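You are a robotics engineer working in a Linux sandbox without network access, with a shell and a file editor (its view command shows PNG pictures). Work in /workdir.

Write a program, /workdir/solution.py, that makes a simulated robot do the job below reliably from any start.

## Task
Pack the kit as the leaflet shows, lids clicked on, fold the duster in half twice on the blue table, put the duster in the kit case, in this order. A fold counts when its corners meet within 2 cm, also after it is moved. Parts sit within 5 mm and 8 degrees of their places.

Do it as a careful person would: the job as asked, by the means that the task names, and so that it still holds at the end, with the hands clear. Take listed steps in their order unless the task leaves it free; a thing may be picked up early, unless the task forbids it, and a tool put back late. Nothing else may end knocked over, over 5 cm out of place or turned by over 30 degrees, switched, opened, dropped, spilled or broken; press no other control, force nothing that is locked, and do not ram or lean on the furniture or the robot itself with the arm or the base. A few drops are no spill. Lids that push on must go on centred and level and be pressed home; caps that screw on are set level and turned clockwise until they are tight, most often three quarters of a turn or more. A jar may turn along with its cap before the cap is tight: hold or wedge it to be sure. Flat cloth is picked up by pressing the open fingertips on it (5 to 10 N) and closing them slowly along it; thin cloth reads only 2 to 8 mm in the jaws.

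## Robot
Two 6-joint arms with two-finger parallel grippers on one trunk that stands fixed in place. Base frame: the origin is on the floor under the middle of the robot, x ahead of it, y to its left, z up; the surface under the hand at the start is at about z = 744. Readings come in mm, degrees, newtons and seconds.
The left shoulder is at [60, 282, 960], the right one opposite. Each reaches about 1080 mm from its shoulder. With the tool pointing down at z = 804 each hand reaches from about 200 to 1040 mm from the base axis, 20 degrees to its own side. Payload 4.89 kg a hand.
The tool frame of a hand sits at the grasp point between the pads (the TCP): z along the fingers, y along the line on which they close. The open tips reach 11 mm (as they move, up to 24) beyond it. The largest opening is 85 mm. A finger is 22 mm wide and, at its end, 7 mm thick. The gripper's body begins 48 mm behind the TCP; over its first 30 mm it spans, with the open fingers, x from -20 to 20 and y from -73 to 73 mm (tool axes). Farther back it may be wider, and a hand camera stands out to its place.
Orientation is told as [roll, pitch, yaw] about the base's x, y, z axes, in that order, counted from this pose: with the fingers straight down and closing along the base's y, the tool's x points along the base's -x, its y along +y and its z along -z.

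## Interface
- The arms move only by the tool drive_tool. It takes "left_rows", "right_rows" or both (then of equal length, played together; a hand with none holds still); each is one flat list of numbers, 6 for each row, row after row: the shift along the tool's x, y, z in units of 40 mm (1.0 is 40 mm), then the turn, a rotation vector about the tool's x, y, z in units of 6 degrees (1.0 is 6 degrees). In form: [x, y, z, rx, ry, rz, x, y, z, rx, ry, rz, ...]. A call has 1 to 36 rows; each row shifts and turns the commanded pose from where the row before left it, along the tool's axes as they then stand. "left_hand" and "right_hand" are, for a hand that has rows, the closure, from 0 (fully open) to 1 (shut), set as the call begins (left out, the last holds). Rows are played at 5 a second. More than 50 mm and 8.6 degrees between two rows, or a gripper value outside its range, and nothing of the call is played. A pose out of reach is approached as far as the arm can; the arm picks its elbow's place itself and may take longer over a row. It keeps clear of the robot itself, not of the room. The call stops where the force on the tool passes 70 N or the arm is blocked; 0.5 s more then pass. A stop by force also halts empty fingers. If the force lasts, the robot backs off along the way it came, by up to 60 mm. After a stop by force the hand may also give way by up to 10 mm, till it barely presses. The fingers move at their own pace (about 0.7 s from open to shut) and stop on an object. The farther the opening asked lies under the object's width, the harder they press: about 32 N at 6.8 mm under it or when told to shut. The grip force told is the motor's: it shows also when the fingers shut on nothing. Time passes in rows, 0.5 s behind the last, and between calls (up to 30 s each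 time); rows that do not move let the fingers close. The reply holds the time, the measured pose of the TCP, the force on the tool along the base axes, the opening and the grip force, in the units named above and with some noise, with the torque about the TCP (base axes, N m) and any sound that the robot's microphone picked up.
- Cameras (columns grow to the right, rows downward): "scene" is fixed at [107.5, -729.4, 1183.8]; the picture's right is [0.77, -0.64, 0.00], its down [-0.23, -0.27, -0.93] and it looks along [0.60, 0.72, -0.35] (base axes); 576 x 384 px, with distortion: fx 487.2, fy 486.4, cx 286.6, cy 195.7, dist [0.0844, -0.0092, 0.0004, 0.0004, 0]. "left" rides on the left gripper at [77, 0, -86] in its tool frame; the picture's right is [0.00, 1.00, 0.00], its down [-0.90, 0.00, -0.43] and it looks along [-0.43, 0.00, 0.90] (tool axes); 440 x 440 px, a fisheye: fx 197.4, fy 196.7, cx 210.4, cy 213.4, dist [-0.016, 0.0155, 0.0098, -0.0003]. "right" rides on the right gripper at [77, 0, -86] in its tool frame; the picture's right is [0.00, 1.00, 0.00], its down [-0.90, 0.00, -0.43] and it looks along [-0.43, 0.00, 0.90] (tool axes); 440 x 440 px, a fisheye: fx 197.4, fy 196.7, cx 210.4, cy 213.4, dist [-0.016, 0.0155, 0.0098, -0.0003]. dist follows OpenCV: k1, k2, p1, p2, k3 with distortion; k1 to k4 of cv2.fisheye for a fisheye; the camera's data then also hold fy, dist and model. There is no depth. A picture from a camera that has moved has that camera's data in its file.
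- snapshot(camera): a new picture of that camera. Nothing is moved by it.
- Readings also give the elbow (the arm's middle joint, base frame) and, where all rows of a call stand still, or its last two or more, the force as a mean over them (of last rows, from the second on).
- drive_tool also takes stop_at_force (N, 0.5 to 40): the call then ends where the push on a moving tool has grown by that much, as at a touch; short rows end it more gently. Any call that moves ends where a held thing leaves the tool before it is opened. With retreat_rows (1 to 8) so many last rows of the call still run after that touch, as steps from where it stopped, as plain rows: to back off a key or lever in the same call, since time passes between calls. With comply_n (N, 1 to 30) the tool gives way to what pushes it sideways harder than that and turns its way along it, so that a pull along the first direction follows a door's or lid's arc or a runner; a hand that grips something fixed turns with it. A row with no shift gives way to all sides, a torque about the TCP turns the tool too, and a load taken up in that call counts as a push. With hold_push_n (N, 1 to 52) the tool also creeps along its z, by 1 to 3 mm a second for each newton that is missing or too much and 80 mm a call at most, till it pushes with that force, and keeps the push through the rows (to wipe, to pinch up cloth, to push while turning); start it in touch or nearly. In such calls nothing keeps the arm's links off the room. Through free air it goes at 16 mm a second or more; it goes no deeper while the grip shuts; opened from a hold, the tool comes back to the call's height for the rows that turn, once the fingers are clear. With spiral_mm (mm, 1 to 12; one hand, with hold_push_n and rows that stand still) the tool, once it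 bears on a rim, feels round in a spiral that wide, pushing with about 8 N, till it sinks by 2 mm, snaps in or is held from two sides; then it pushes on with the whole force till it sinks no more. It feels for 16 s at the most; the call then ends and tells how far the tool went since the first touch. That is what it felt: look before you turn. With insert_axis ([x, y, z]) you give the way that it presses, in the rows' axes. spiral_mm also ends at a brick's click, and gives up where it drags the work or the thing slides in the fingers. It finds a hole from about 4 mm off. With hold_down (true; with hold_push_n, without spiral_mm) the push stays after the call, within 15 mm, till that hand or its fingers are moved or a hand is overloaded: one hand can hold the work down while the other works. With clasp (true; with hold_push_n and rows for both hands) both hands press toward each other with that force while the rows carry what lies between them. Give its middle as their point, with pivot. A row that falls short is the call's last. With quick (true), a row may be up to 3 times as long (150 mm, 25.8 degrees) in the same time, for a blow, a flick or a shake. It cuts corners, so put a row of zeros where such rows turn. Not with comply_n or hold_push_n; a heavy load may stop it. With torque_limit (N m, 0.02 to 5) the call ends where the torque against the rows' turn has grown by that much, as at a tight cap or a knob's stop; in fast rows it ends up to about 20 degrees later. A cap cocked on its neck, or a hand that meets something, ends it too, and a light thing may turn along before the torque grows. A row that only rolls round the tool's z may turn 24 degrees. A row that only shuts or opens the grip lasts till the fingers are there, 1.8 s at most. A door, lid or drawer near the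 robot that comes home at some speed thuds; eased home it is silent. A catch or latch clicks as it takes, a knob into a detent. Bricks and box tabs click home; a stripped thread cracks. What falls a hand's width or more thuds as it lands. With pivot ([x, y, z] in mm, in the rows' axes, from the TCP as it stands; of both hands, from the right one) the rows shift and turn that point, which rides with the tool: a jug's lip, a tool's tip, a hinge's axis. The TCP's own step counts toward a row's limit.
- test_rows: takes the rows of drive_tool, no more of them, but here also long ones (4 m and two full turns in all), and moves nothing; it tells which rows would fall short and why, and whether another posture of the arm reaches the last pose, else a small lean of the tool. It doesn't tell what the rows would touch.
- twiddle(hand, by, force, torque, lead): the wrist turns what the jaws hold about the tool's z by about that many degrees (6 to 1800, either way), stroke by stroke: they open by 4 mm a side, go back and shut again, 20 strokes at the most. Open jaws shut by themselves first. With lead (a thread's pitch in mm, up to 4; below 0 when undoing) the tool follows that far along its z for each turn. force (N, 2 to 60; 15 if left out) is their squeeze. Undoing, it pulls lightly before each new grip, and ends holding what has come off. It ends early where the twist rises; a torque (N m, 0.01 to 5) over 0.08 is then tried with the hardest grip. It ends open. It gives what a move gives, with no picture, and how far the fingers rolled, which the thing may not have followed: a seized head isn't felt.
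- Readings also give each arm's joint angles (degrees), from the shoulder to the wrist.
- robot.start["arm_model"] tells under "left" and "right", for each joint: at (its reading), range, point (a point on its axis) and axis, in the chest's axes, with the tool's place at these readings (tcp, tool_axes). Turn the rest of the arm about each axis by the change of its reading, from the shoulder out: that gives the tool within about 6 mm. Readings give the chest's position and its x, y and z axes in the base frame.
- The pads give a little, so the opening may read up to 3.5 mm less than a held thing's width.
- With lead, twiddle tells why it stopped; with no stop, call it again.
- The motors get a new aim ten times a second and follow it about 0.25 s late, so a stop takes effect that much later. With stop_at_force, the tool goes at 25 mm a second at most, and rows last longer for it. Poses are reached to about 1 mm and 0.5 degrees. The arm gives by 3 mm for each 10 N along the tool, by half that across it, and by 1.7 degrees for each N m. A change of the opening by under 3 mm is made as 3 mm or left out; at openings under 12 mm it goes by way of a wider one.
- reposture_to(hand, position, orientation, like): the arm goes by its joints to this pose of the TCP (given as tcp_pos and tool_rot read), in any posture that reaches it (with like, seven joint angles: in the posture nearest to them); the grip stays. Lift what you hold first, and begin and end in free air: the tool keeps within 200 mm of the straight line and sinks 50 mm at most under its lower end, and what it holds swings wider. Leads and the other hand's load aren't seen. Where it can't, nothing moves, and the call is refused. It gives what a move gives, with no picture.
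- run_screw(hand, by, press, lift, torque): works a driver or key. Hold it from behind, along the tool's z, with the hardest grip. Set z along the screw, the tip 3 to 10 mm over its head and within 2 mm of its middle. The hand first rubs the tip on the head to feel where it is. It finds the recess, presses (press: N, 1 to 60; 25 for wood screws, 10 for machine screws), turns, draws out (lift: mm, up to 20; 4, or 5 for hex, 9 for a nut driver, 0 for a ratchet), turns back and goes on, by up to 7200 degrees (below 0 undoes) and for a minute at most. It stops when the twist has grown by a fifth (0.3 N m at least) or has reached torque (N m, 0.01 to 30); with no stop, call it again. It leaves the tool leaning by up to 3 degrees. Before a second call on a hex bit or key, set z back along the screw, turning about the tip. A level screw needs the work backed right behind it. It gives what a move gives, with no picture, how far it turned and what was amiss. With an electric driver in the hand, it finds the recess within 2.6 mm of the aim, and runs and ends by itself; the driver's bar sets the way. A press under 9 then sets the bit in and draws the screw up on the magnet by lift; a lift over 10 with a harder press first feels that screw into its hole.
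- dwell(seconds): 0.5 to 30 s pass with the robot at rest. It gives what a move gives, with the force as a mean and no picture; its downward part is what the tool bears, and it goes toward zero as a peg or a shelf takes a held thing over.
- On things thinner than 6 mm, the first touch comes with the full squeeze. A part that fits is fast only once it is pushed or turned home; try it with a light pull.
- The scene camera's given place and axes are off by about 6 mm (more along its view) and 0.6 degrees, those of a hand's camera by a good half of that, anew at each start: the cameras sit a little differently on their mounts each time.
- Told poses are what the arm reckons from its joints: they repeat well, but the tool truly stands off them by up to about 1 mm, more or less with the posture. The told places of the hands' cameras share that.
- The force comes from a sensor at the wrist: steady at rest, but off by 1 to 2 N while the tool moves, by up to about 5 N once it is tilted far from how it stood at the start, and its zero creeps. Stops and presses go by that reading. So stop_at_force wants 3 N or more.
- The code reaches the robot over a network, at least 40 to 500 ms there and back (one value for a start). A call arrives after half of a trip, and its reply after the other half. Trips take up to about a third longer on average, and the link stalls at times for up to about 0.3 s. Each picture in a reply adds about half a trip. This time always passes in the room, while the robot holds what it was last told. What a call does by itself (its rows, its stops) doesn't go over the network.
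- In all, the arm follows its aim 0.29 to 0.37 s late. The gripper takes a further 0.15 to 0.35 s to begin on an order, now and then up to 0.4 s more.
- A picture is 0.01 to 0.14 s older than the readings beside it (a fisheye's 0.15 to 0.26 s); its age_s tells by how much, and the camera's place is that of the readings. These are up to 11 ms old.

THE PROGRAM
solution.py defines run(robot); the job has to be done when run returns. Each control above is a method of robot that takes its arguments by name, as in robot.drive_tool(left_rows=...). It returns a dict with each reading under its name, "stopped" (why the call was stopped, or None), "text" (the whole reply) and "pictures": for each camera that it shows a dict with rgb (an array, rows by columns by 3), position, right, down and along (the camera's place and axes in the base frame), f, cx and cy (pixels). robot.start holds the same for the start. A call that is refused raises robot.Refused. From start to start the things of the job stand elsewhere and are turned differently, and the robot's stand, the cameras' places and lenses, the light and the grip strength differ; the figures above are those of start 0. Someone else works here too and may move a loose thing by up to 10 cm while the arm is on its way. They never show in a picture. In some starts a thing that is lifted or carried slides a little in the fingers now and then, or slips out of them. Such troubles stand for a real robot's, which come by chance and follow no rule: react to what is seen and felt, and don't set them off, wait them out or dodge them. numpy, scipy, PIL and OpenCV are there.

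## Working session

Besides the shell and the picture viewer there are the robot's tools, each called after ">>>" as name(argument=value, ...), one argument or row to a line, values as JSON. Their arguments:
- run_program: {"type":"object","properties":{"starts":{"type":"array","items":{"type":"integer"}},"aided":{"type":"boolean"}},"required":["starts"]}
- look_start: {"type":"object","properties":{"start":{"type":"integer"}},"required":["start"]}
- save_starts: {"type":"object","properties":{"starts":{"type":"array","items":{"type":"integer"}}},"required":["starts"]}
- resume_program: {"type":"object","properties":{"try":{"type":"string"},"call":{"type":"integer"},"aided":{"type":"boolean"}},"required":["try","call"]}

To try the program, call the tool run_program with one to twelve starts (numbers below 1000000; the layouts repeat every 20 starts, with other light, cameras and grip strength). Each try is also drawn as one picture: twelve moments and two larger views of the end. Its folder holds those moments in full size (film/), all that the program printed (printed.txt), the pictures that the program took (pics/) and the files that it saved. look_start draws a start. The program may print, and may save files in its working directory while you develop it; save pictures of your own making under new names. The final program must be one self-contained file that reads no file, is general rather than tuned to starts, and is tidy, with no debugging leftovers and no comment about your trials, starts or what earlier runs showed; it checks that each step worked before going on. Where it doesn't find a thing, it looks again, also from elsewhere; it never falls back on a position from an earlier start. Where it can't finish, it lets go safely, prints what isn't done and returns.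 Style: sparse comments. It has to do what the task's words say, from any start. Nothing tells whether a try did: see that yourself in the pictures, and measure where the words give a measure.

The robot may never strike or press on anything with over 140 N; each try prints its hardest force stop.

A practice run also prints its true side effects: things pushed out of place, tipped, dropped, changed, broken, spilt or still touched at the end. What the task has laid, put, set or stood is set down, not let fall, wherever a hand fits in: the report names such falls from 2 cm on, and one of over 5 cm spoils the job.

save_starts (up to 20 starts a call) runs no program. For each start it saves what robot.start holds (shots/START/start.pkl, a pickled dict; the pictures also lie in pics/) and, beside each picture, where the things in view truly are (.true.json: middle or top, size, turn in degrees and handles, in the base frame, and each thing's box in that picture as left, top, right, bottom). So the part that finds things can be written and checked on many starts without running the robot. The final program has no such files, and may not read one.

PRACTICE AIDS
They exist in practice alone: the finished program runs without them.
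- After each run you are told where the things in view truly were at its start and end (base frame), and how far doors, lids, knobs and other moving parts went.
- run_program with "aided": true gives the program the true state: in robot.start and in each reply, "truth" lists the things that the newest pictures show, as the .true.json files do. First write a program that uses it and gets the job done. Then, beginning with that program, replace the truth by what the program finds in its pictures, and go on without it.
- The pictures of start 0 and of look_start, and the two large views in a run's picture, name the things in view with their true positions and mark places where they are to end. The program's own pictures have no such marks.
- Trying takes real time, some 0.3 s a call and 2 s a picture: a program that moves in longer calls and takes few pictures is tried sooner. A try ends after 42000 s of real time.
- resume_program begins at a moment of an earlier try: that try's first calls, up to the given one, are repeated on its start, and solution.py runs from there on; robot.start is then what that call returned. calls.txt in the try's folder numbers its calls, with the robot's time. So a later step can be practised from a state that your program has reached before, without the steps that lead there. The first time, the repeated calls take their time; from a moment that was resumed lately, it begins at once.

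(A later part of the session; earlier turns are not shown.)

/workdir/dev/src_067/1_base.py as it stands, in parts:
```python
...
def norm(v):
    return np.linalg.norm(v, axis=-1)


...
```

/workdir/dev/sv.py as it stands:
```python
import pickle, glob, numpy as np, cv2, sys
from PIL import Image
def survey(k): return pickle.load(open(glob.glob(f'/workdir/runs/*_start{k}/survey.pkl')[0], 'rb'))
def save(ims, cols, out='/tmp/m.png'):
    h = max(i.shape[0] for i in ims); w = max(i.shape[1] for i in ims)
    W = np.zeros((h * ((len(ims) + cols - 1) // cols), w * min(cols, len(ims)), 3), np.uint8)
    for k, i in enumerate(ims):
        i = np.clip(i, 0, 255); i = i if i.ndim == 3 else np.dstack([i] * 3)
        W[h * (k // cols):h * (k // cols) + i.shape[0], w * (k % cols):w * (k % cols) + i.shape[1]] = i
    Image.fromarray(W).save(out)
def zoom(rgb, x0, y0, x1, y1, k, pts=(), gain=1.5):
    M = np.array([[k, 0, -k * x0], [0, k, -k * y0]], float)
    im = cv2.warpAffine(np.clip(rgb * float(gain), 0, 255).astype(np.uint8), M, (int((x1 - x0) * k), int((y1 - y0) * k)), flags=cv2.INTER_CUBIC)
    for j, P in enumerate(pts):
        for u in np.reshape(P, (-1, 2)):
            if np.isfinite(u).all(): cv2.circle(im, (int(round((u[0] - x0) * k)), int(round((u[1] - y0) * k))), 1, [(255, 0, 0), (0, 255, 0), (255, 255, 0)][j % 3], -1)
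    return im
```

```bash
cd /workdir; grep -vE "^ " runs/068_start228/log.txt | cut -c1-220 | sed -n 1,75p
```

```text
calibrate [ 808.4  -438.94   90.88  109.45  732.96   -3.57    3.75    2.99   -0.22    0.22    0.15    2.39    1.17   -4.18   -0.21    0.08   -0.14] 0.96
calibrate [ 807.95 -437.63   90.78  109.44  733.76   -3.6     3.73    3.01   -0.23    0.24    0.18    2.2     1.11   -4.56   -0.15    0.29   -0.01] 0.95
track [ 0.06 -0.04 -0.03] 0.93
SURVEY dz -0.24 case [0.02 0.33] -0.25 ds 0.16 front [ 5.83 -4.  ] 0.42 716.87 1318.94 parts [1, 3, 0, 2, 2, 1, 1]
PICK right black jar [-0.59  0.06] 0.99 1.0
FACE black jar 0 0
PICK right black jar [-0.44  0.53] 0.75 0.84
track [ 0.19 -0.01 -0.06] 0.62
HELD black jar [0.24 0.17 0.03] 1
high black jar 0.07
top black jar -0.34
PICK left brown jar [-0.04 -0.28] 0.98 1.0
FACE brown jar 0 0
PICK left brown jar [-67.97 -41.67] 0.0 0.03
TROUBLE brown jar the brown jar is not where it was
track [-0.36  0.31  0.84] 0.89
SURVEY dz -0.24 case [-0.15  0.62] -0.16 ds 0.16 front [ 5.83 -4.  ] 0.42 716.87 1318.94 parts [1, 2, 2, 3, 3, 2]
LOST brown jar true tilt 0 foot 0.24 casegap 595.84 [(1, 0, 0, 0.86), (1, 90, 0, 0.79)]
PICK right brown jar [-1.08 -0.57] 0.99 1.0
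FACE brown jar 0 0
PICK right brown jar [-0.57  0.33] 0.99 0.87
track [ 0.19 -0.25 -0.21] 0.63
HELD brown jar [ 1.41 -0.38 -0.48] 0
high brown jar -0.43
top brown jar -0.34
PICK right black lid [-0.88 -0.4 ] 0.95 0.85
FACE black lid 0 0
PICK right black lid [-1.61  0.55] 0.98 0.69
track [ 0.35 -0.14 -0.04] 0.57
HELD black lid [ 0.84 -0.68 -1.29] 0
high black lid 6.3
spiral black lid [ 2.23  1.2  -0.8 ]
top black lid 0.68
pressed black lid 35 [ 0.29  0.16 -1.52] True
PICK right brown lid [-0.02 -0.33] 0.93 0.98
FACE brown lid 0 0
PICK right brown lid [-0.65 -0.08] 0.99 0.68
track [1.19 1.38 0.33] 0.59
HELD brown lid [ 0.16  0.09 -0.4 ] 1
high brown lid 6.0
spiral brown lid [0.74 1.16 0.  ]
top brown lid 0.58
pressed brown lid 35 [ 0.33  0.05 -1.42] True
PICK left brush [-0.2  -0.64] 0.93 0.9
FACE brush 0 0
PICK left brush [-3.66 -0.54] 0.93 0.91
PICK right brush [ 0.08 -0.27] 0.92 0.79
FACE brush 0 0
PICK right brush [-2.37 -0.58] 0.88 0.92
track [-0.13  0.09  0.12] 0.73
HELD brush [ 0.6  -0.12 -0.98] 0
TROUBLE brush stopped in row 4 (right hand): the held thing left the tool; the commanded pose is now the measured one
track [-0.29 -0.3   0.86] 0.67
SURVEY dz -0.24 case [0.16 0.4 ] -0.14 ds 0.16 front [ 5.83 -4.  ] 0.42 716.87 1318.94 parts [None, 1, 2]
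LOST brush true tilt 0 foot 10.24 casegap 0.0 [(3, 0, 22, 0.78), (3, 90, 22, 0.75), (10, 0, 22, 0.63), (10, 90, 22, 0.59)]
PICK right brush [ 1.51 -1.76] 0.95 0.73
FACE brush 0 0
PICK right brush [-4.16  0.67] 0.96 0.45
TROUBLE brush the fingers missed the brush
track [-0.22  0.29  0.97] 0.59
SURVEY dz -0.24 case [-0.05  0.69] -0.03 ds 0.16 front [ 5.83 -4.  ] 0.42 716.87 1318.94 parts [None, 1, 2]
LOST brush true tilt 0 foot 10.24 casegap 0.0 [(3, 0, 22, 0.84), (1, 90, 22, 0.77), (9, 0, 22, 0.67), (9, 90, 22, 0.6)]
PICK right brush [-0.63 -0.24] 0.95 0.53
FACE brush 0 0
PICK right brush [-4.45 -0.85] 0.96 0.54
TROUBLE brush the fingers missed the brush
track [ 0.62 -0.56  0.85] 0.73
SURVEY dz -0.24 case [0.56 0.13] -0.15 ds 0.16 front [ 5.83 -4.  ] 0.42 716.87 1318.94 parts [None, 1, 2]
LOST brush true tilt 0 foot 10.24 casegap 0.0 [(2, 0, 22, 0.8), (2, 90, 22, 0.76), (10, 0, 22, 0.61), (10, 90, 22, 0.57)]
PICK right brush [3.38 2.35] 0.96 0.82
FACE brush 0 0
PICK right brush [-4.78 -0.51] 0.94 0.53
TROUBLE brush the fingers missed the brush
track [-0.19 -0.07  0.7 ] 0.58
SURVEY dz -0.24 case [0.37 0.06] -0.3 ds 0.16 front [ 5.83 -4.  ] 0.42 716.87 1318.94 parts [None, 1, 1]
```

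```bash
cd /workdir; cat dev/src/4_room.py; grep -n -B3 "missed the brush" runs/068_start228/log.txt | cut -c1-200 | tail -12; grep -vE "^ " runs/068_start228/log.txt | cut -c1-220 | sed -n 100,120p
```

```text
class Room:
    """Where the table, the case and the loose parts are."""

    def __init__(self, rig, views):
        self.rig, self.z, self.size = rig, 744.0, 1.0
        self.spots, self.packed = {}, []
        for v in views:
            v.camera.learn_tint([v])
        self.find_table(views)

    def on_table(self, depth, sideways):
        return self.front + depth * self.inward + sideways * left_of(self.inward)

    def table_coordinates(self, xy):
        return (xy[..., :2] - self.front) @ np.stack([self.inward, left_of(self.inward)], 1)

    def in_case(self, *local):
        return self.case[:2] + spin(0, 0, self.case[2])[:2, :2] @ vec(*local) * self.size

    def case_coordinates(self, xy):
        return (xy[..., :2] - self.case[:2]) @ spin(0, 0, self.case[2])[:2, :2]

    def gap_to_case(self, xy):
        return norm(np.maximum(abs(self.case_coordinates(xy)) - CASE.half * self.size, 0))

    def obstacles(self, but=None):
        """Points of all that stands on the table, with their heights over it."""
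        points = [at_height(self.cells[self.yellow][::3], 50.0), at_height(self.cells[self.gap_to_back < 0][::23], 80.0),
                  at_height(self.cells[self.gap_to_case(self.cells) == 0][::5], DECK * self.size)]
        for part in PARTS.values():
            spot = self.spots.get(part.name)
            if part.name in self.packed:
                spot = Spot(self.in_case(part.along, ROW), self.case[2], 0, part.seat * self.size)
            if spot and not (but and but.name == part.name):
                points.append(part.shape.cloud(self.size, spot.yaw, spot.tilt)[::4] + vec(spot.xy, spot.floor))
        return np.vstack(points)

    def find_table(self, views):
        points = grid((100, -1100), (1500, 1100), 4)
        blue = mean_seen(mosaic(views, "table", at_height(points, self.z))) > 0.5
        top = largest(ndimage.binary_opening(blue, iterations=3))
        if top.sum() < 5000:
            raise Trouble("the blue table is not in view")
        centre, sides, angle = cv2.minAreaRect(points[top].astype(np.float32))
        self.inward = toward(wrap(angle, 0, 90))
        self.depth, self.length = sorted(sides)
        self.front = centre - self.inward * self.depth / 2

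    def fit_front_edge(self, views):
        sideways = np.linspace(-0.45, 0.45, 80)[:, None] * self.length
        along = np.tile(vec(left_of(self.inward), 0), (80, 1))

        def model(x):
            points = at_height(self.on_table(x[0] - np.radians(x[1]) * sideways, sideways), self.z)
            return [Outline(v, points, along, "case") for v in views]

        x, share = fit(model, (0, 0), (20, 2), (8, 5, 3, 2))
        if share > 0.4:
            self.front, self.inward = self.on_table(x[0], 0), toward(bearing(self.inward) + x[1])

    def park(self, hand):
        home = vec(430, 640 * SIDE[hand], self.z + 310, 0, 0, 0)
        if norm(self.rig.pose(hand) - home) > 10:
            here = self.rig.pose(hand)
            self.rig.move({hand: [vec(here[:2], max(here[2], self.z + 200), here[3:]), home]})

    def overview(self, attempt=0):
        """Pictures of the whole table, from other places at each attempt."""
        views = []
        for depth, sideways in ((190, 500), (360, 330), (190, 160)):
            depth, sideways = depth - 40 * (attempt % 3), sideways + 60 * (attempt % 2)
            self.rig.travel({hand: vec(self.on_table(depth, sideways * SIDE[hand]), self.z + 270, 0, 0, 0)
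                             for hand in HANDS}, grip=85, rest=1)
            views += [self.rig.view(hand) for hand in HANDS]
        return views

    def wells(self, view, case, size, z):
        """The rims of the wells that are still empty."""
        return [trace(view, p.well, vec(case[:2], z) + spin(0, 0, case[2]) @ vec(p.along, ROW, DECK) * size, case[2], size)
                for p in PARTS.values() if p.well and p.name not in self.packed]

    def calibrate(self, views, reaches):
        """Fits the case, the table's height and the cameras' mounts to the wells and the finger pads."""
        cameras = list(self.rig.cameras.values())

        def model(x):
            cameras[0].error, cameras[1].error = x[5:11], x[11:]
            return [o for v in views for o in self.wells(v, x[:3], x[3] / 100, x[4]) + [pad_outline(v)]]

        x, share = fit(model, vec(self.case, self.size * 100, self.z, *[c.error for c in cameras]),
                       (8, 8, 3, 3, 8) + 2 * (2, 2, 2, 0.4, 0.4, 0.4), reaches)
        self.case, self.size, self.z = x[:3], x[3] / 100, x[4]
        dbg("calibrate", x, share)  #D
        return share

    def survey(self, attempt):
        """Finds the case and, with it, how the cameras sit."""
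        views = self.overview(attempt)
        for camera in self.rig.cameras.values():
            own = [v for v in views if v.camera is camera]
            camera.error = np.zeros(6)
            camera.learn_tint(own)
            find_pads(own)
        found = search_case(views, self.on_table(self.depth / 2, 0), self.z + DECK, np.arange(0.9, 1.28, 0.04))
        self.size = found[3]
        self.case = max((vec(found[:2], found[2] + turn) for turn in (0, 90, 180, 270)), key=lambda case: fit(
            lambda x: [o for v in views for o in self.wells(v, x[:3], x[3] / 100, x[4])],
            vec(case, self.size * 100, self.z), (8, 8, 3, 3, 8), (6, 4, 2.5))[1])
        hand = self.packer = min(HANDS, key=lambda h: distance(h, self.case))
        self.calibrate(views, (6, 4, 2.5, 1.5))
        self.park(OTHER[hand])
        row, close = self.in_case(0, ROW - 20), []
        for turn in (-75, 0, 75):
            self.rig.move({hand: vec(row, self.z + 140, bearing(self.inward) + turn, 0, 0)}, rest=1)
            close.append(self.rig.view(hand))
        if self.calibrate(views + close, (5, 3, 2, 1.5, 1.5)) < 0.6 or not self.track_case(close):
            raise Trouble("the wells of the case were not found")
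        self.find_table(views)
        self.fit_front_edge(views)
        self.find_parts(views)

    def track_case(self, views, reaches=(6, 4, 2.5, 1.5)):
        def model(x):
            return [o for v in views for o in self.wells(v, x, self.size, self.z)
                    + [trace(v, CASE, vec(x[:2], self.z), x[2], self.size)]]

        case, share = fit(model, self.case, (4, 4, 2), reaches)
        dbg("track", case - self.case, share)  #D
        if share > 0.45:
            self.case = case
        return share > 0.45

    def look_again(self, attempt, lost=None):
        views = self.overview(attempt)
        found = search_case(views, self.case[:2], self.z + DECK * self.size, [self.size])
        self.case = vec(found[:2], wrap(found[2], self.case[2], 90))
        self.track_case(views)
        places, found = self.find_parts(views)
        if lost:
            self.find_lost(views, lost, places, found)

    def check_case(self):
        """Makes sure that the case still stands where it stood."""
        hand, yaw = self.packer, heading(self.packer, self.case)
        self.rig.move({hand: vec(self.case[:2] + 85 * toward(yaw), self.z + 220, yaw, 0, 0)}, grip=85, rest=1)
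        if not self.track_case([self.rig.view(hand)]):
            self.look_again(0)

    def find_lost(self, views, part, places, found):
        """Looks for a part that may have fallen over, or into the case."""
        local = grid(-CASE.half, CASE.half, 4).reshape(-1, 2)
        inside = self.case[:2] + local @ spin(0, 0, self.case[2])[:2, :2].T * self.size
        taken = np.array([(0, 9999)] + [(PARTS[name].along, ROW) for name in self.packed])
        deck = (local[:, 1] > TRAY[1] + TRAY_HALF[1]) & (cdist(local, taken).min(1) > 28)
        tray = (abs(local - TRAY) < TRAY_HALF - 8).all(1)
        options = [match for tilt in ([0] if part.shape is LID else [0, 90])
                   for where, floor in ((places, 0.0), (inside[tray], TRAY_FLOOR), (inside[deck], DECK - 2))
                   for match in matches(views, part, where, self.z, self.size, tilt, floor * self.size)]
        options = [(spot, score) for spot, score in options if score > 0.36 and not any(
            name != part.name and norm(other.xy - spot.xy) < 30 and rival > score for name, (other, rival) in found.items())]
        dbg_lost(self, part, options)  #D
        if not options:
            raise Trouble(f"the {part.name} was not found")
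        self.spots[part.name] = max(options, key=lambda o: o[1] - min(o[0].floor / 20, 0.4))[0]

    def find_parts(self, views):
        """Maps the bare table and the duster, and finds the loose parts."""
        cells = grid((0, -self.length / 2), (self.depth, self.length / 2), 3)
        self.cells = self.on_table(cells[..., :1], cells[..., 1:])
        points = at_height(self.cells, self.z)
        blue = mosaic(views, "table", points)
        self.bare = np.nan_to_num(blue).max(0) > 0.6
        self.yellow = largest((mean_seen(mosaic(views, "yellow", points)) > 0.4) & ~self.bare)
        outside = self.gap_to_case(self.cells) > 6
        thick = ndimage.distance_transform_edt(~self.bare & ~self.yellow & outside) > 14
        self.gap_to_back = 3 * (ndimage.distance_transform_edt(~thick) - 14)
        inside = (cells[..., 0] > 8) & (abs(cells[..., 1]) < self.length / 2 - 30) & (self.gap_to_back > 12)
        loose = [p for p in PARTS.values() if p.name not in self.packed]
        places = self.cells[(mean_seen(blue, unseen=1) < 0.4) & inside & outside]
        found = search_parts(views, loose, places, self.z, self.size)
        self.spots = {name: spot for name, (spot, _) in found.items()}
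        dbg_parts(self, views)  #D
        return places, found
289-    404.0 right_han=0.76 r [712.7, -335.6, 801.8] [0.2, 0.1, -1.4] F[-0.4, 0.1, 4.9] w19.9
290:TROUBLE brush the fingers missed the brush
--
311-PICK right brush [-4.01 -1.01] 0.95 0.51
312-    432.2 stop_at_f=6.00 r [709.5, -332.5, 799.3] [-0.4, 0.1, 0.8] F[0.5, 0.1, 0.4] w49.9
313-    433.7 right_han=0.76 r [709.7, -332.3, 801.7] [-0.3, 0.0, 0.8] F[-1.1, -0.1, 6.1] w19.9
314:TROUBLE brush the fingers missed the brush
--
335-PICK right brush [-4.03  0.67] 0.93 0.51
336-    461.8 stop_at_f=6.00 r [712.6, -335.1, 799.0] [0.0, 0.0, 2.3] F[0.3, -0.8, 0.7] w50.4
337-    463.3 right_han=0.76 r [712.4, -335.2, 801.9] [0.0, 0.0, 2.3] F[-0.4, 0.0, 6.6] w20.4
338:TROUBLE brush the fingers missed the brush
PICK right brush [-4.03  0.67] 0.93 0.51
TROUBLE brush the fingers missed the brush
track [ 0.   -0.06  0.87] 0.6
SURVEY dz -0.24 case [0.39 0.36] -0.13 ds 0.16 front [ 5.83 -4.  ] 0.42 716.87 1318.94 parts [None, 1, 1]
LOST brush true tilt 0 foot 10.24 casegap 0.0 [(2, 0, 22, 0.81), (2, 90, 22, 0.77), (10, 0, 22, 0.65), (10, 90, 22, 0.61)]
PICK right brush [ 2.   -1.55] 0.95 0.65
FACE brush 0 0
PICK right brush [-4.18  1.06] 0.92 0.55
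track [0.21 0.26 0.1 ] 0.73
HELD brush [-2.47 -0.14 11.33] 0
high brush 10.85
spiral brush [ 2.87 -0.21 10.25]
spiral brush [-3.22  0.96  9.65]
top brush -0.86
PICK right bottle [ 0.72 -0.44] 0.94 0.99
FACE bottle 0 0
PICK right bottle [-2.55 -0.53] 0.79 0.43
track [ 2.29 -0.19  0.1 ] 0.93
HELD bottle [-0.01 -0.31 -0.23] 0
high bottle -0.64
top bottle -0.24
```

```bash
cd /workdir; cat dev/src/1_base.py dev/src/3_motion.py
```

```text
"""Packs the cleaning kit, folds the duster twice and lays it in the case. Units: mm, degrees, N."""
import contextlib
import itertools
from collections import namedtuple

import cv2
import numpy as np
from scipy import ndimage
from scipy.optimize import linear_sum_assignment
from scipy.spatial.distance import cdist
from scipy.spatial.transform import Rotation

HANDS = ("left", "right")
SIDE = {"left": 1, "right": -1}
OTHER = {"left": "right", "right": "left"}
UP = np.array([0.0, 0.0, 1.0])
TIP = 24.6  # shut fingertips beyond the TCP
FULL_STRETCH = 811


class Trouble(Exception):
    """A step did not work."""


class Slip(Trouble):
    """What a hand held has left it."""


FAULTS = (Trouble, ValueError, np.linalg.LinAlgError)  # the last two: a fit or a search had nothing to work on


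def vec(*parts):
    return np.concatenate([np.ravel(p) for p in parts]).astype(float)


def norm(v):
    return np.linalg.norm(v, axis=-1)


def unit(v):
    return v / (norm(v)[..., None] + 1e-12)


def toward(angle):
    a = np.radians(angle)
    return np.stack([np.cos(a), np.sin(a)], -1)


def bearing(v):
    return np.degrees(np.arctan2(v[..., 1], v[..., 0]))


def left_of(v):
    return np.stack([-v[..., 1], v[..., 0]], -1)


def wrap(angle, around=0.0, period=360.0):
    return (angle - around + period / 2) % period - period / 2 + around


def at_height(xy, z):
    return np.concatenate([xy, np.broadcast_to(z, np.shape(xy)[:-1])[..., None]], -1)


def ramp(v, zero, one):
    return np.clip((v - zero) / (one - zero), 0, 1)


def spin(*rotvec):
    return Rotation.from_rotvec(vec(*rotvec), degrees=True).as_matrix()


def grid(low, high, step):
    axes = [np.arange(a, b + step / 2, step, dtype=float) for a, b in zip(low, high)]
    return np.stack(np.meshgrid(*axes, indexing="ij"), -1)


def largest(mask):
    labels, count = ndimage.label(mask)
    return labels == 1 + np.bincount(labels.ravel())[1:].argmax() if count else mask


class Shape:
    """A convex solid: a point or rectangle (half sizes), widened by a profile of (radius, height)."""

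    def __init__(self, profile, half=(0, 0), kind="part"):
        around = toward(np.arange(3.75, 360, 7.5))
        self.points = np.vstack([at_height(np.sign(around) * half + around * r, z) for r, z in profile])
        self.half, self.height = self.points.max(0)[:2], self.points[:, 2].max()
        self.round, self.kind = not any(half), kind

    def cloud(self, size, yaw=0, tilt=0):
        """Its points when it rests with its middle over the origin, tipped about its y by tilt."""
        points = (self.points - UP * self.height / 2) @ (spin(0, 0, yaw) @ spin(0, tilt, 0)).T * size
        return points - UP * points[:, 2].min()


# The kit at unit size; its true size is measured on the case.
DECK, WELL_FLOOR, TRAY_FLOOR, ROW = 22.3, 9.8, 4.0, 91.8
TRAY, TRAY_HALF = vec(0, -43), vec(120, 90)
CASE = Shape([(7, 0), (8.6, DECK)], (116, 128.5), "case")
JAR = Shape([(20.5, 0), (21.7, 1.5), (22.1, 28), (20.5, 36.7)])
LID = Shape([(23.5, 0), (23.5, 9.5), (22.5, 11)])
BRUSH = Shape([(1, 0), (3, 16), (3, 28.5), (1.5, 30.5)], (10.9, 32.2))
BOTTLE = Shape([(15, 0), (16.5, 1.5), (16.5, 58), (8, 75), (3.6, 86.5)])
CAP = Shape([(11.5, 0), (11.4, 20.8)])
JAR_WELL = Shape([(23.1, 0)], kind="hole")
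BOTTLE_WELL = Shape([(17.55, 0)], kind="hole")
SLOT = Shape([(2, 0)], (12.8, 34.2), "hole")

# along: place in the row; seat: height of its foot when packed; hold: fingertips above its foot
Part = namedtuple("Part", "name shape colour along seat hold well on")
PARTS = {p.name: p for p in (
    Part("black jar", JAR, "black", 30.4, WELL_FLOOR, 17, JAR_WELL, None),
    Part("brown jar", JAR, "brown", -36.2, WELL_FLOOR, 17, JAR_WELL, None),
    Part("black lid", LID, "black", 30.4, 39.5, 2.2, None, "black jar"),
    Part("brown lid", LID, "brown", -36.2, 39.5, 2.2, None, "brown jar"),
    Part("brush", BRUSH, "wood", 94.0, WELL_FLOOR, 18, SLOT, None),
    Part("bottle", BOTTLE, "bottle", -96.3, WELL_FLOOR, 30, BOTTLE_WELL, None),
    Part("cap", CAP, "white", -96.3, 80.0, 5, None, "bottle"))}
# A pose is x, y, z of the shut fingertips, the yaw, and the fingers' lean toward x and y.
def frame(pose):
    axes = spin(pose[5], -pose[4], 0) @ spin(0, 0, pose[3]) @ np.diag([-1.0, 1.0, -1.0])
    return pose[:3] - axes[:, 2] * TIP, axes


def pose_of(tip, axes, near_yaw):
    lean = unit(axes[:2, 2]) * np.degrees(np.arccos(min(1, -axes[2, 2])))
    return vec(tip, wrap(bearing(-spin(-lean[1], lean[0], 0) @ axes[:, 0]), near_yaw), lean)


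def tip_gain(width):
    """How far the fingertips advance while they close from this width."""
    return TIP - 11 - 57 * (np.sqrt(1 - (width / 114 - 0.1045) ** 2) - 0.768)


def shoulder(hand):
    return vec(60, 420 * SIDE[hand], 960)


def heading(hand, xy):
    """The direction of the arm's plane with the wrist over this point."""
    way = xy[:2] - shoulder(hand)[:2]
    return bearing(way) + SIDE[hand] * np.degrees(np.arcsin(min(1, 134 / norm(way))))


def distance(hand, xy):
    return norm(xy[..., :2] - shoulder(hand)[:2])


def wrist_joints(hand, tcp, axes):
    """The wrist's two joints and the forearm's end."""
    wrist = tcp - axes[:, 2] * 242
    across = vec(left_of(toward(heading(hand, wrist))), 0)
    inner = wrist - 100 * unit(np.cross(axes[:, 2], across))
    return wrist, inner, inner + SIDE[hand] * 134 * across


def stretch_of(hand, pose):
    """The distance that upper arm and forearm have to span."""
    return norm(wrist_joints(hand, *frame(pose))[2] - shoulder(hand))


def arm_balls(hand, pose):
    """Hand, camera and forearm as balls: x, y, z and radius."""
    tcp, axes = frame(pose)
    joints = wrist_joints(hand, tcp, axes)
    span = joints[2] - shoulder(hand)
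    elbow = joints[2] - span / 2 + UP * np.sqrt(max(408 ** 2 - span @ span / 4, 0))
    hand_balls = np.array([(0, 12, 8, 14), (0, -12, 8, 14), (0, 28, -38, 22), (0, -28, -38, 22), (0, 35, -78, 32),
                           (0, -35, -78, 32), (80, 0, -92, 28), (0, 0, -130, 42), (0, 0, -185, 45)])
    return np.vstack([np.c_[tcp + hand_balls[:, :3] @ axes.T, hand_balls[:, 3]], at_height(np.array(joints), 60),
                      at_height(np.linspace(joints[2], elbow, 7), 50)])


def elbow_room(hand, pose):
    """The room to spare from the trunk, the arm's own base and the other shoulder; below 0 there is too little."""
    centres, radii = np.hsplit(arm_balls(hand, pose), [3])
    gaps = [norm(np.maximum(abs(centres - (60, 0, 700)) - (100, 520, 97), 0)) - 15,
            norm(centres - (150, -315 * SIDE[hand], 960)) - 70, distance(hand, centres[:11]) - 112]
    return min(stretch_of(hand, pose) - 195, *[(gap - radii[:len(gap), 0]).min() for gap in gaps])


def gap_to(points, hand, pose):
    balls = arm_balls(hand, pose)
    return (cdist(balls[:, :3], points).min(1) - balls[:, 3]).min()


def gap_between_arms(poses):
    a, b = (arm_balls(hand, within_reach(hand, pose)) for hand, pose in poses.items())
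    return (cdist(a[:, :3], b[:, :3]) - a[:, 3:] - b[:, 3]).min()


def within_reach(hand, pose):
    """The pose, leaning outward as far as the arm needs it to."""
    pose = vec(pose)
    for _ in range(6):
        missing = stretch_of(hand, pose) - FULL_STRETCH
        if missing < 0.1:
            break
        pose[4:] += toward(heading(hand, pose)) * min(missing / 5, 8)
    return pose


def hand_boxes(width):
    """The gripper and its camera as boxes in the tool's frame."""
    half, end = width / 2, TIP - tip_gain(width)
    return [(vec(-11, half - 1, -15), vec(11, half + 9, end)), (vec(-11, -half - 9, -15), vec(11, 1 - half, end)),
            (vec(-14, half - 2, -30), vec(14, half + 24, end - 12)),
            (vec(-14, -half - 24, -30), vec(14, 2 - half, end - 12)), (vec(-45, -80, -100), vec(25, 80, -24))]


class Rig:
    """The two hands and their cameras."""

    def __init__(self, robot):
        self.robot, self.now = robot, robot.start
        self.cameras = {hand: Camera() for hand in HANDS}
        self.opened = True

    def tool(self, hand):
        turn = Rotation.from_euler("xyz", self.now[hand + "_tool_rot"], degrees=True).as_matrix()
        return vec(self.now[hand + "_tcp_pos"]), turn @ np.diag([-1.0, 1.0, -1.0])

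    def pose(self, hand):
        tcp, axes = self.tool(hand)
        return pose_of(tcp + axes[:, 2] * TIP, axes, heading(hand, tcp - axes[:, 2] * 242))

    def width(self, hand):
        return self.now[hand + "_gripper_width"]

    def force(self, hand):
        return vec(self.now.get(hand + "_mean force", self.now[hand + "_force"]))

    def view(self, hand, picture=None, held=()):
        picture = picture or self.robot.snapshot(camera=hand)["pictures"][hand]
        return View(picture, self.cameras[hand], self.tool(hand), hand_boxes(self.width(hand)) + list(held))

    def play(self, rows, grip=None, **options):
        """Plays the rows; tells whether a touch that was asked for ended them."""
        if grip is not None:
            self.opened = all(grip > max(self.width(hand) - 2, 0) for hand in rows)
            options.update({hand + "_hand": float(np.clip(1 - grip / 85, 0, 1)) for hand in rows})
        for first in range(0, len(next(iter(rows.values()))), 36):
            part = {hand + "_rows": np.ravel(r[first:first + 36]).tolist() for hand, r in rows.items()}
            try:
                self.now = self.robot.drive_tool(**part, **options)
            except self.robot.Refused as refusal:
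                raise Trouble(refusal) from refusal
            if self.now["stopped"]:
                if "as was asked" not in self.now["text"] and "spiral_mm" not in options:
                    raise (Slip if "left the tool" in self.now["stopped"] else Trouble)(self.now["stopped"])
                return True
        return False

    def stay(self, hands, count, **options):
        self.play({hand: np.zeros((count, 6)) for hand in hands}, **options)

    def move(self, ways, step=45, turn=8, rest=0, **options):
        """Moves each hand through its poses, the hands in step with each other."""
        ways = {hand: np.vstack([self.pose(hand), way]) for hand, way in ways.items()}
        legs = np.diff(np.array(list(ways.values())), axis=1)
        counts = np.ceil(np.maximum(norm(legs[..., :3]) / step, norm(legs[..., 3:]) / turn).max(0) + 1e-6)
        for slower in (1, 1.3, 2, 4):
            times = vec(0, *[i + np.arange(1, n + 1) / n for i, n in enumerate(np.ceil(counts * slower))])
            rows = {}
            for hand, way in ways.items():
                poses = np.array([np.interp(times, range(len(way)), column) for column in way.T]).T
                frames = [frame(poses[0])] + [frame(within_reach(hand, p)) for p in poses[1:]]
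                frames += frames[-1:] * rest
                rows[hand] = np.array([vec((q - p) @ a / 40, Rotation.from_matrix(a.T @ b).as_rotvec(degrees=True) / 6)
                                       for (p, a), (q, b) in zip(frames, frames[1:])])
            if all(norm(r[:, :3]).max() < 1.24 and norm(r[:, 3:]).max() < 1.42 for r in rows.values()):
                break
        try:
            touched = self.play(rows, **options)
        except Slip:
            if not self.opened:
                raise
            return self.move({hand: way[-1] for hand, way in ways.items()}, step, turn, rest, **options)
        if not touched and any(norm(self.pose(hand)[:3] - way[-1, :3]) > 30 for hand, way in ways.items()):
            raise Trouble("a hand did not get where it was sent")
        return touched

    def travel(self, ways, **options):
        """Moves the empty hands together or, if the arms are in each other's way, in turn."""
        for hands in (HANDS, ["right"], ["left"]):
            try:
                self.move({hand: ways[hand] for hand in hands}, **options)
                if hands == HANDS:
                    return
            except Trouble:
                continue
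        self.move(ways, **options)

    def shift(self, hands, by, **options):
        return self.move({hand: self.pose(hand) + vec(by, 0, 0, 0) for hand in hands}, **options)

    def rise(self, hands, z, **options):
        """Straight up to at least this height."""
        poses = {hand: self.pose(hand) for hand in hands}
        self.move({hand: vec(p[:2], max(p[2], z), p[3:]) for hand, p in poses.items()}, **options)
```

```bash
cd /workdir; cat dev/tops.py dev/arch.py dev/f3.py dev/st.py | head -90; grep -E "^(FLAT|SHEET)" runs/068_start230/log.txt | cut -c1-200; grep -h -B3 "TROUBLE.*left the tool" runs/0[2-6]*/log.txt | grep -c HELD;  grep -h "TROUBLE.*left the tool" runs/0[2-6]*/log.txt | grep -vc duster
```

```text
"""tops.py RUN [starts] [-s scale] : one row of top views per start"""
import sys,glob,cv2,numpy as np
from sv import save
a=sys.argv[1:]; sc=0.42; cols=10; last=None
for o in ('-s','-c','-l'):
    if o in a:
        i=a.index(o); v=float(a[i+1]); del a[i:i+2]
        if o=='-s': sc=v
        elif o=='-c': cols=int(v)
        else: last=int(v)
run=int(a[0]); ks=a[1:] or sorted((d.split('start')[-1] for d in glob.glob(f'/workdir/runs/{run:03d}_start*')),key=int)
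ims=[]
for k in ks:
    fs=sorted(glob.glob(f'/workdir/runs/{run:03d}_start{k}/top*.png'))
    for f in fs[-(last or 0):]:
        im=cv2.resize(cv2.imread(f)[...,::-1],None,fx=sc,fy=sc,interpolation=cv2.INTER_AREA); cv2.putText(im,k+'/'+f[-6:-4],(2,12),0,.45,(255,255,255)); ims.append(im)
    while fs and len(ims)%cols and not last: ims.append(0*im)
save(ims,cols)
"""arch.py RUN.. : per fold 2: widths and forces at the pinches; first 'arch' pictures"""
import sys,pickle,cv2,numpy as np,re,glob
from sv import save
rows=[]
for d in sorted(sum([glob.glob('/workdir/runs/%03d_*'%int(r)) for r in sys.argv[1:]],[])):
    L=open(d+'/log.txt').read().split('\n'); SH=None
    for i,l in enumerate(L):
        if not l.startswith('LIFT'): continue
        SH=SH or pickle.load(open(d+'/shots.pkl','rb'))
        n=[x for x in L[:i] if x.startswith('SHEET')][-1].split()[1]; ws=[]; im=None; res=999
        plan=[x for x in L[:i] if x.startswith('PLAN')][-1]; P=[[round(float(v)) for v in g.split()] for g in re.findall(r'\[(.*?)\]',plan)]
        for j in range(i,len(L)):
            if L[j].startswith('HANG arch') and im is None:
                p=SH[int(L[j-1].split()[0][1:])]['pic']; cx,cy=int(p['cx']),int(p['cy']); im=cv2.resize(np.asarray(p['rgb'],np.uint8)[cy-115:cy+45,cx-70:cx+70],None,fx=1.6,fy=1.6,interpolation=cv2.INTER_CUBIC)
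            if L[j].startswith('HANG pinched'): ws.append(L[j].split()[2])
            if L[j].startswith('SHEET'): res=max(int(x) for x in re.findall(r'\d\d:(\d+)',L[j])); break
        name=d[14:].replace('_start','/')+'/'+n; cv2.putText(im,'%s %d'%(name[4:],res),(2,14),0,.5,(255,255,255))
        rows.append((res,name,'left',[re.search(r' w([\d.]+)',x)[1] for x in L[i-2:i]],'right',ws,'lean',P[0][3:],P[1][4:],im))
rows.sort(key=lambda r:r[0])
for r in rows: print(*[str(x).replace("'","") for x in r[:-1]])
save([r[-1] for r in rows[:8]+rows[-8:]],8)
"""f3.py RUN.. : corners after the second fold in the stack's frame (along: away from crease 2, across: away from crease 1), layers bottom to top"""
import glob,re,sys,numpy as np
rows=[]
for d in sorted(sum([glob.glob('/workdir/runs/%03d_*'%int(r)) for r in sys.argv[1:]],[])):
    L=[l for l in open(d+'/log.txt') if l[0]!=' ']
    C=lambda l:np.array(eval(re.search(r'\[\[.*\]\]',l)[0]),float)
    skew=10 if int(d.split('start')[1])%20==1 else 28
    for i,l in enumerate(L):
        if not l.startswith('LIFT'): continue
        s=[x for x in L[:i] if x.startswith('SHEET')][-1]; c0=C(s); nxt=[]
        for x in L[i+1:]:
            nxt.append(x)
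            if x.startswith('SHEET'): break
        if not nxt[-1].startswith('SHEET'): continue
        lay=sorted([sorted((a,(a+1)%4),key=lambda q:-c0[q,1]) for a in range(4) if np.linalg.norm(c0[a]-c0[(a+1)%4])>200],key=lambda p:c0[p,2].sum())
        # left half ends as the far/top half or the near/bottom half
        c=C(nxt[-1]); left,right=[lay[1][0],lay[0][0]],[lay[1][1],lay[0][1]]
        order=(left+right[::-1]) if c[left,2].sum()<c[right,2].sum() else (right+left[::-1])
        a=np.radians(-skew); ah=np.array([np.cos(a),np.sin(a)]); lf=np.array([-ah[1],ah[0]])
        q=c[order]; al=-(q[:,:2]-q[:,:2].mean(0))@ah; ac=-(q[:,:2]-q[:,:2].mean(0))@lf
        w=[eval(x[6:]) for x in nxt if x.startswith('WIDTH')][0]
        h=[C(x) for x in nxt if x.startswith('HANG hang')]
        sp=max(int(v) for v in re.findall(r'\d\d:(\d+)',nxt[-1]))
        f1=sorted(int(v) for v in re.findall(r'\d\d:(\d+)',s))[:2]
        f=lambda v:' '.join('%3d'%round(x) for x in v)
        rows.append((sp,d[14:].replace('_start','/')+'/'+s.split()[1],l.strip()[5:],'L' if order[0] in left else 'R','f1',f(f1),'w',w,'hang',f(h[0][order,2].mean()-h[0][order,2]) if h else '','along',f(al),'across',f(ac),'z',f(q[:,2])))
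for r in sorted(rows): print(*r)
"""st.py RUN.. : the corners in the clasp (across, depth from the fingertips), bottom layer first"""
import glob,re,sys,pickle,numpy as np
from scipy.spatial.transform import Rotation
from scipy.spatial.distance import pdist
for d in sorted(sum([glob.glob('/workdir/runs/%03d_*'%int(r)) for r in sys.argv[1:]],[])):
    L=open(d+'/log.txt').read().split('\n'); SH=None; o=[]
    for i,l in enumerate(L):
        if l.startswith(('HANG clasped','HANG up','HANG laid')):
            SH=SH or pickle.load(open(d+'/shots.pkl','rb')); s=SH[int(L[i-1].split()[0][1:])]; n=s['now']
            R=Rotation.from_euler('xyz',n['right_tool_rot'],degrees=True).as_matrix()@np.diag([-1,1,-1]); C=np.array(s['T']['duster']['own_corners'])
            if l[5]=='c':
                c0=np.array(eval(re.search(r'\[\[.*\]\]',[x for x in L[:i] if x.startswith('SHEET')][-1])[0])); order=np.argsort(c0[:,2]); o=[d[14:].replace('_start','/'),'d%d z%d'%(c0[:,0].min(),c0[:,2].min())]
            q=((C-n['right_tcp_pos'])@R)[order]
            if l[5]!='u': o.append(l[5]+' '+' '.join('%d,%d'%(x,24.6-z) for x,y,z in q)+' w%.1f'%n['right_gripper_width'])
        elif l.startswith('SHEET') and o:
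            c=np.array(eval(re.search(r'\[\[.*\]\]',l)[0])); print(*o,'=> %d flat %d adj %d z%s'%(pdist(c).max(),pdist(c[:,:2]).max(),np.linalg.norm(c-np.roll(c,1,0),axis=1).max(),c[order,2]),sep=' | '); o=[]
SHEET 0 True 21572 [[269, 394, 28], [318, 321, 1], [304, 281, 35], [357, 445, 2]] 10:91 20:118 21:54 30:105 31:129 32:175 0.25
SHEET 1 True 42949 [[180, 190, 1], [146, 56, 17], [268, 144, 5], [182, 382, 1]] 10:139 20:99 21:151 30:192 31:328 32:253 0.51
SHEET 2 True 15010 [[239, 137, 1], [251, 90, 8], [272, 32, 1], [220, 203, 1]] 10:48 20:109 21:62 30:69 31:117 32:179 0.19
SHEET 3 True 29163 [[194, 180, 5], [110, 99, 14], [172, 237, 1], [194, 362, 1]] 10:117 20:60 21:151 30:181 31:276 32:126 0.34
SHEET 4 True 60317 [[117, 67, 1], [412, 67, 5], [294, 174, 1], [95, 257, 1]] 10:295 20:206 21:159 30:191 31:369 32:215 0.7
SHEET 5 True 85538 [[71, 301, 1], [71, 5, 4], [363, 6, 3], [357, 295, 1]] 10:295 20:415 21:292 30:286 31:406 32:289 0.98
FLAT [ 2.  3.  2. -1.] [2. 2. 9. 3.] z [4. 3. 1. 1.] off [1. 1. 9. 3.]
SHEET 6 True 85492 [[97, 326, 1], [98, 31, 4], [388, 31, 3], [376, 315, 1]] 10:295 20:413 21:289 30:278 31:396 32:284 0.98
FLAT [2. 3. 6. 2.] [ 3.  1. 12.  4.] z [4. 3. 1. 1.] off [ 1.  1. 20.  2.]
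SHEET 7 True 85562 [[364, 298, 3], [70, 298, 4], [69, 5, 2], [358, 12, 1]] 10:294 20:415 21:292 30:286 31:406 32:289 0.98
FLAT [4. 7. 1. 3.] [ 3. 12.  2.  3.] z [2. 1. 3. 4.] off [ 2. 10.  0.  3.]
SHEET 8 True 86484 [[391, 272, 4], [97, 270, 4], [97, -23, 2], [379, -10, 1]] 10:294 20:415 21:293 30:281 31:397 32:282 1.0
FLAT [ 5. 10.  1.  3.] [ 3. 13.  2.  3.] z [2. 1. 4. 4.] off [ 2. 21.  1.  1.]
SHEET 9 True 86078 [[70, 294, 1], [68, -2, 4], [363, -2, 2], [360, 286, 1]] 10:295 20:416 21:294 30:290 31:409 32:288 0.98
FLAT [ 2.  2.  2. -1.] [1. 2. 9. 3.] z [4. 2. 1. 1.] off [2. 2. 8. 2.]
SHEET 10 True 86394 [[97, 320, 1], [96, 24, 4], [388, 24, 3], [379, 305, 1]] 10:296 20:415 21:292 30:282 31:399 32:282 1.0
FLAT [-1.  1.  6. -0.] [ 0.  1. 12.  3.] z [4. 3. 1. 1.] off [ 2.  1. 21.  2.]
SHEET 11 True 85387 [[363, 302, 2], [71, 298, 4], [77, 7, 1], [363, 16, 1]] 10:292 20:410 21:291 30:286 31:405 32:286 0.98
FLAT [ 3.  7. -0.  2.] [ 5. 11.  4.  3.] z [1. 1. 2. 4.] off [ 2. 10.  2.  4.]
SHEET 12 True 86269 [[390, 278, 3], [97, 271, 4], [104, -21, 1], [386, -7, 1]] 10:293 20:412 21:292 30:284 31:400 32:282 1.0
FLAT [ 4. 11. -0.  3.] [ 6. 13.  2.  3.] z [1. 1. 3. 4.] off [ 1. 18.  2.  1.]
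SHEET 13 True 86002 [[68, 292, 2], [72, -4, 4], [362, 3, 3], [357, 288, 1]] 10:296 20:413 21:291 30:289 31:408 32:285 0.98
FLAT [1. 3. 2. 0.] [3. 3. 9. 3.] z [4. 3. 1. 2.] off [3. 1. 9. 2.]
1
84
```

```bash
cd /workdir; cat > dev/sm.py <<'E'
"""sm.py RUN.. : effect of smoothing per corner"""
import glob,re,sys,numpy as np
rows=[]
for d in sorted(sum([glob.glob('/workdir/runs/%03d_*'%int(r)) for r in sys.argv[1:]],[])):
    L=[l for l in open(d+'/log.txt') if l.startswith(('FLAT','PLAN','SHEET'))]
    P=lambda l:np.array([[float(v) for v in g.split()] for g in re.findall(r'\[(.*?)\]',l)])
    for i,l in enumerate(L[:-2]):
        if l.startswith('FLAT') and L[i+1].startswith('SHEET') and L[i+2].startswith('FLAT'):
            a,b=P(l),P(L[i+2]); C=lambda l:np.array(eval(re.search(r'\[\[.*\]\]',l)[0]),float)
            for k in np.flatnonzero(np.maximum(a[0],a[1])>=8):
                rows.append((a[0,k]-a[1,k],d[14:].replace('_start','/')+'/'+L[i-1].split()[1],a[:,k].astype(int),b[:,k].astype(int),int(np.hypot(a[2,k]-1,a[3,k])),int(np.hypot(b[2,k]-1,b[3,k])),'moved',int(np.linalg.norm((C(L[i+1])-C(L[i-1]))[:,:2],axis=1).min())))
for r in sorted(rows,key=lambda r:r[0]): print(*r[1:])
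E
python3 dev/sm.py 62 63 65 67 68
```

```text
067/221/15 [ 0 20  6 40] [ 2 21  3 43] 40 43 moved 34
067/218/6 [-3 12  2  9] [-2  4  2  0] 9 1 moved 26
063/141/9 [-4 10  1  8] [-3  9  1  7] 8 7 moved 36
062/104/4 [-3  8  2  9] [5 4 5 5] 9 6 moved 1
062/109/4 [ 0 11  2  7] [1 7 3 7] 7 7 moved 0
063/125/3 [0 9 2 7] [-2  3  2  3] 7 3 moved 0
065/124/19 [ 6 15  2 25] [ 3 15  2 28] 25 28 moved 36
067/217/10 [10 19 14 31] [ 7  7 13 21] 33 24 moved 48
063/133/10 [ 1  9  1 10] [-2  6  1  6] 10 6 moved 27
065/161/19 [14 22 15 40] [32 17 26 22] 42 33 moved 9
067/213/15 [ 5 13  1 21] [ 2 12  1 21] 21 21 moved 35
068/225/4 [ 0  8  2 12] [-1  6  2  6] 12 6 moved 0
063/133/10 [ 4 11  1 20] [ 9 11  1 20] 20 20 moved 27
068/230/5 [2 9 1 9] [ 6 12  1 20] 9 20 moved 27
068/230/9 [2 9 1 8] [ 6 12  1 21] 8 21 moved 26
063/133/21 [14 20  1 32] [ 9 22  1 40] 32 40 moved 29
065/130/17 [ 5 11  0 10] [ 3 12  0 15] 10 15 moved 50
067/218/8 [ 4 10 11 12] [ 2 10 11 14] 15 17 moved 33
068/230/7 [ 7 12  1 10] [10 13  1 21] 10 21 moved 30
063/123/20 [ 8 12  2 10] [4 6 2 3] 10 3 moved 11
065/124/3 [ 4  8  2 19] [ 9 11  2 22] 19 22 moved 43
065/124/15 [ 8 12  2 11] [ 4 17  2 26] 11 26 moved 30
067/222/12 [ 8 12 12 16] [ 9  5 10  5] 19 10 moved 0
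068/228/2 [4 8 1 7] [4 8 1 6] 7 6 moved 0
068/230/11 [ 7 11  1 10] [11 13  1 18] 10 18 moved 32
063/117/16 [17 20  2 36] [19 20  2 42] 36 42 moved 49
065/130/19 [ 9 12  0 11] [10 11  0 12] 11 12 moved 38
065/131/6 [5 8 4 4] [5 5 4 2] 5 3 moved 14
067/218/6 [12 15 12 17] [10 13 11 16] 20 18 moved 26
067/213/13 [12 14  1 22] [ 9 13  1 22] 22 22 moved 0
062/110/18 [8 9 0 6] [2 5 0 1] 6 1 moved 33
063/123/12 [8 9 2 6] [7 9 2 7] 6 7 moved 35
063/133/4 [12 12 12 17] [16  6 13  6] 20 13 moved 0
067/214/4 [ 9  9  8 11] [10  5  7  6] 13 8 moved 12
068/228/14 [ 9  9  1 10] [13 11  1 12] 10 12 moved 14
065/124/17 [11 10  2 12] [ 5 15  2 24] 12 24 moved 25
065/134/15 [9 7 3 5] [8 8 2 4] 5 4 moved 24
067/224/12 [10  8 12  8] [ 9  8 12  8] 13 13 moved 12
062/115/18 [10  7 10  6] [ 7 10  9 12] 10 14 moved 45
065/124/3 [8 5 7 5] [7 4 7 3] 7 6 moved 43
063/119/11 [15 11 15 15] [13 10 15 16] 20 21 moved 33
065/122/19 [11  7  1  7] [6 5 1 4] 7 4 moved 35
067/214/10 [27 23 21 27] [23 19 20 26] 33 32 moved 25
067/219/10 [8 4 8 3] [8 3 7 2] 7 6 moved 0
065/126/14 [ 9  4 10  5] [3 3 4 2] 10 3 moved 0
068/229/12 [15 10 14 17] [15  5 14  6] 21 14 moved 0
062/104/16 [10  4 10  3] [4 2 8 3] 9 7 moved 0
062/113/4 [10  4  8  3] [12  3  9  3] 7 8 moved 0
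063/120/4 [11  5  5  3] [8 5 3 3] 5 3 moved 0
065/131/12 [8 2 8 3] [6 2 5 2] 7 4 moved 0
065/134/12 [16 10  8 11] [14 10  7 11] 13 12 moved 16
067/214/12 [24 18 18 20] [18 12 11 15] 26 18 moved 12
067/214/14 [18 12 11 13] [16 12  9 13] 16 15 moved 15
068/228/2 [10  4  8  4] [10  4  6  1] 8 5 moved 0
062/114/3 [13  6 16  9] [13  4 14  6] 17 14 moved 12
063/117/4 [11  4 11  4] [ 9  3 11  4] 10 10 moved 0
065/143/15 [10  3 11  4] [12  3 11  6] 10 11 moved 0
068/227/4 [9 2 6 1] [6 2 5 2] 5 4 moved 0
062/114/9 [14  6 14 10] [12  4 11  5] 16 11 moved 0
062/115/18 [11  3 12  5] [10  3 12  5] 12 12 moved 45
063/118/3 [10  2 10  3] [7 1 9 3] 9 8 moved 0
063/119/18 [11  3 11  4] [11  4 12  6] 10 12 moved 17
063/125/11 [21 13  2 28] [13 19  2 36] 28 36 moved 41
067/216/16 [ 9  1 12  2] [ 9  2 12  3] 11 11 moved 0
063/118/13 [10  1  9  2] [10  1  8  2] 8 7 moved 8
063/125/3 [13  4 14  5] [11  4 10  3] 13 9 moved 0
063/133/10 [11  2  9  2] [12  3  9  2] 8 8 moved 27
065/134/4 [30 21 24 24] [23 11 19 14] 33 22 moved 29
065/134/8 [10  1  7  3] [9 2 7 1] 6 6 moved 16
065/134/8 [22 13 15 15] [16 11  9 12] 20 14 moved 16
067/223/3 [12  3 10  2] [11  2 10  2] 9 9 moved 0
062/113/13 [11  1 10  4] [6 1 6 3] 9 5 moved 0
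063/118/3 [17  7 14 13] [12  3 11  9] 18 13 moved 0
065/128/16 [13  2 12  3] [12  2 12  4] 11 11 moved 0
065/134/10 [21 10  8 11] [21 11  8 11] 13 13 moved 14
068/232/13 [16  2  8  4] [10  2  5  2] 8 4 moved 10
065/134/6 [28 11 17 13] [32 17 16 16] 20 21 moved 23
```

```bash
cd /workdir/dev; python3 f3.py 65 67 68 | cut -c1-190; python3 arch.py 68 | cut -c1-150
```

```text
8 068/235/7 left [3.6, 3.6] right [4.3, 4.3] lean [-186, -18, 2] [18, -2]
10 068/226/6 left [3.6, 3.6] right [4.0, 4.8] lean [-175, -18, -2] [18, 2]
17 068/233/14 left [4.0, 4.0] right [4.0, 4.5] lean [3, -18, -1] [18, 1]
24 068/228/6 left [5.5, 5.3] right [3.6, 3.6] lean [-6, -18, 2] [18, -2]
35 068/231/8 left [5.5, 4.7] right [3.5, 10.5] lean [-4, -18, 1] [18, -1]
50 068/236/10 left [6.3, 6.3] right [2.7, 3.6] lean [4, -18, -1] [18, 1]
70 068/227/14 left [4.8, 3.2] right [2.5, 2.5] lean [-1, -18, 0] [18, 0]
71 068/225/8 left [3.2, 3.2] right [3.2, 2.0] lean [-176, -17, -1] [17, 1]
73 068/229/14 left [3.3, 3.3] right [3.3, 2.0] lean [-6, -18, 2] [18, -2]
88 068/229/5 left [4.8, 3.3] right [3.3, 7.9] lean [-8, -17, 2] [17, -2]
107 068/233/8 left [4.8, 4.5] right [1.5, 2.0] lean [2, -18, -1] [18, 1]
999 068/232/15 left [3.2, 3.2] right [4.4, 4.0] lean [6, -18, -2] [18, 2]Traceback (most recent call last):
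  File "/workdir/dev/f3.py", line 21, in <module>
    w=[eval(x[6:]) for x in nxt if x.startswith('WIDTH')][0]
      ~~~~~~~~~~~~~~~~~~~~~~~~~~~~~~~~~~~~~~~~~~~~~~~~~~~^^^
IndexError: list index out of range
```

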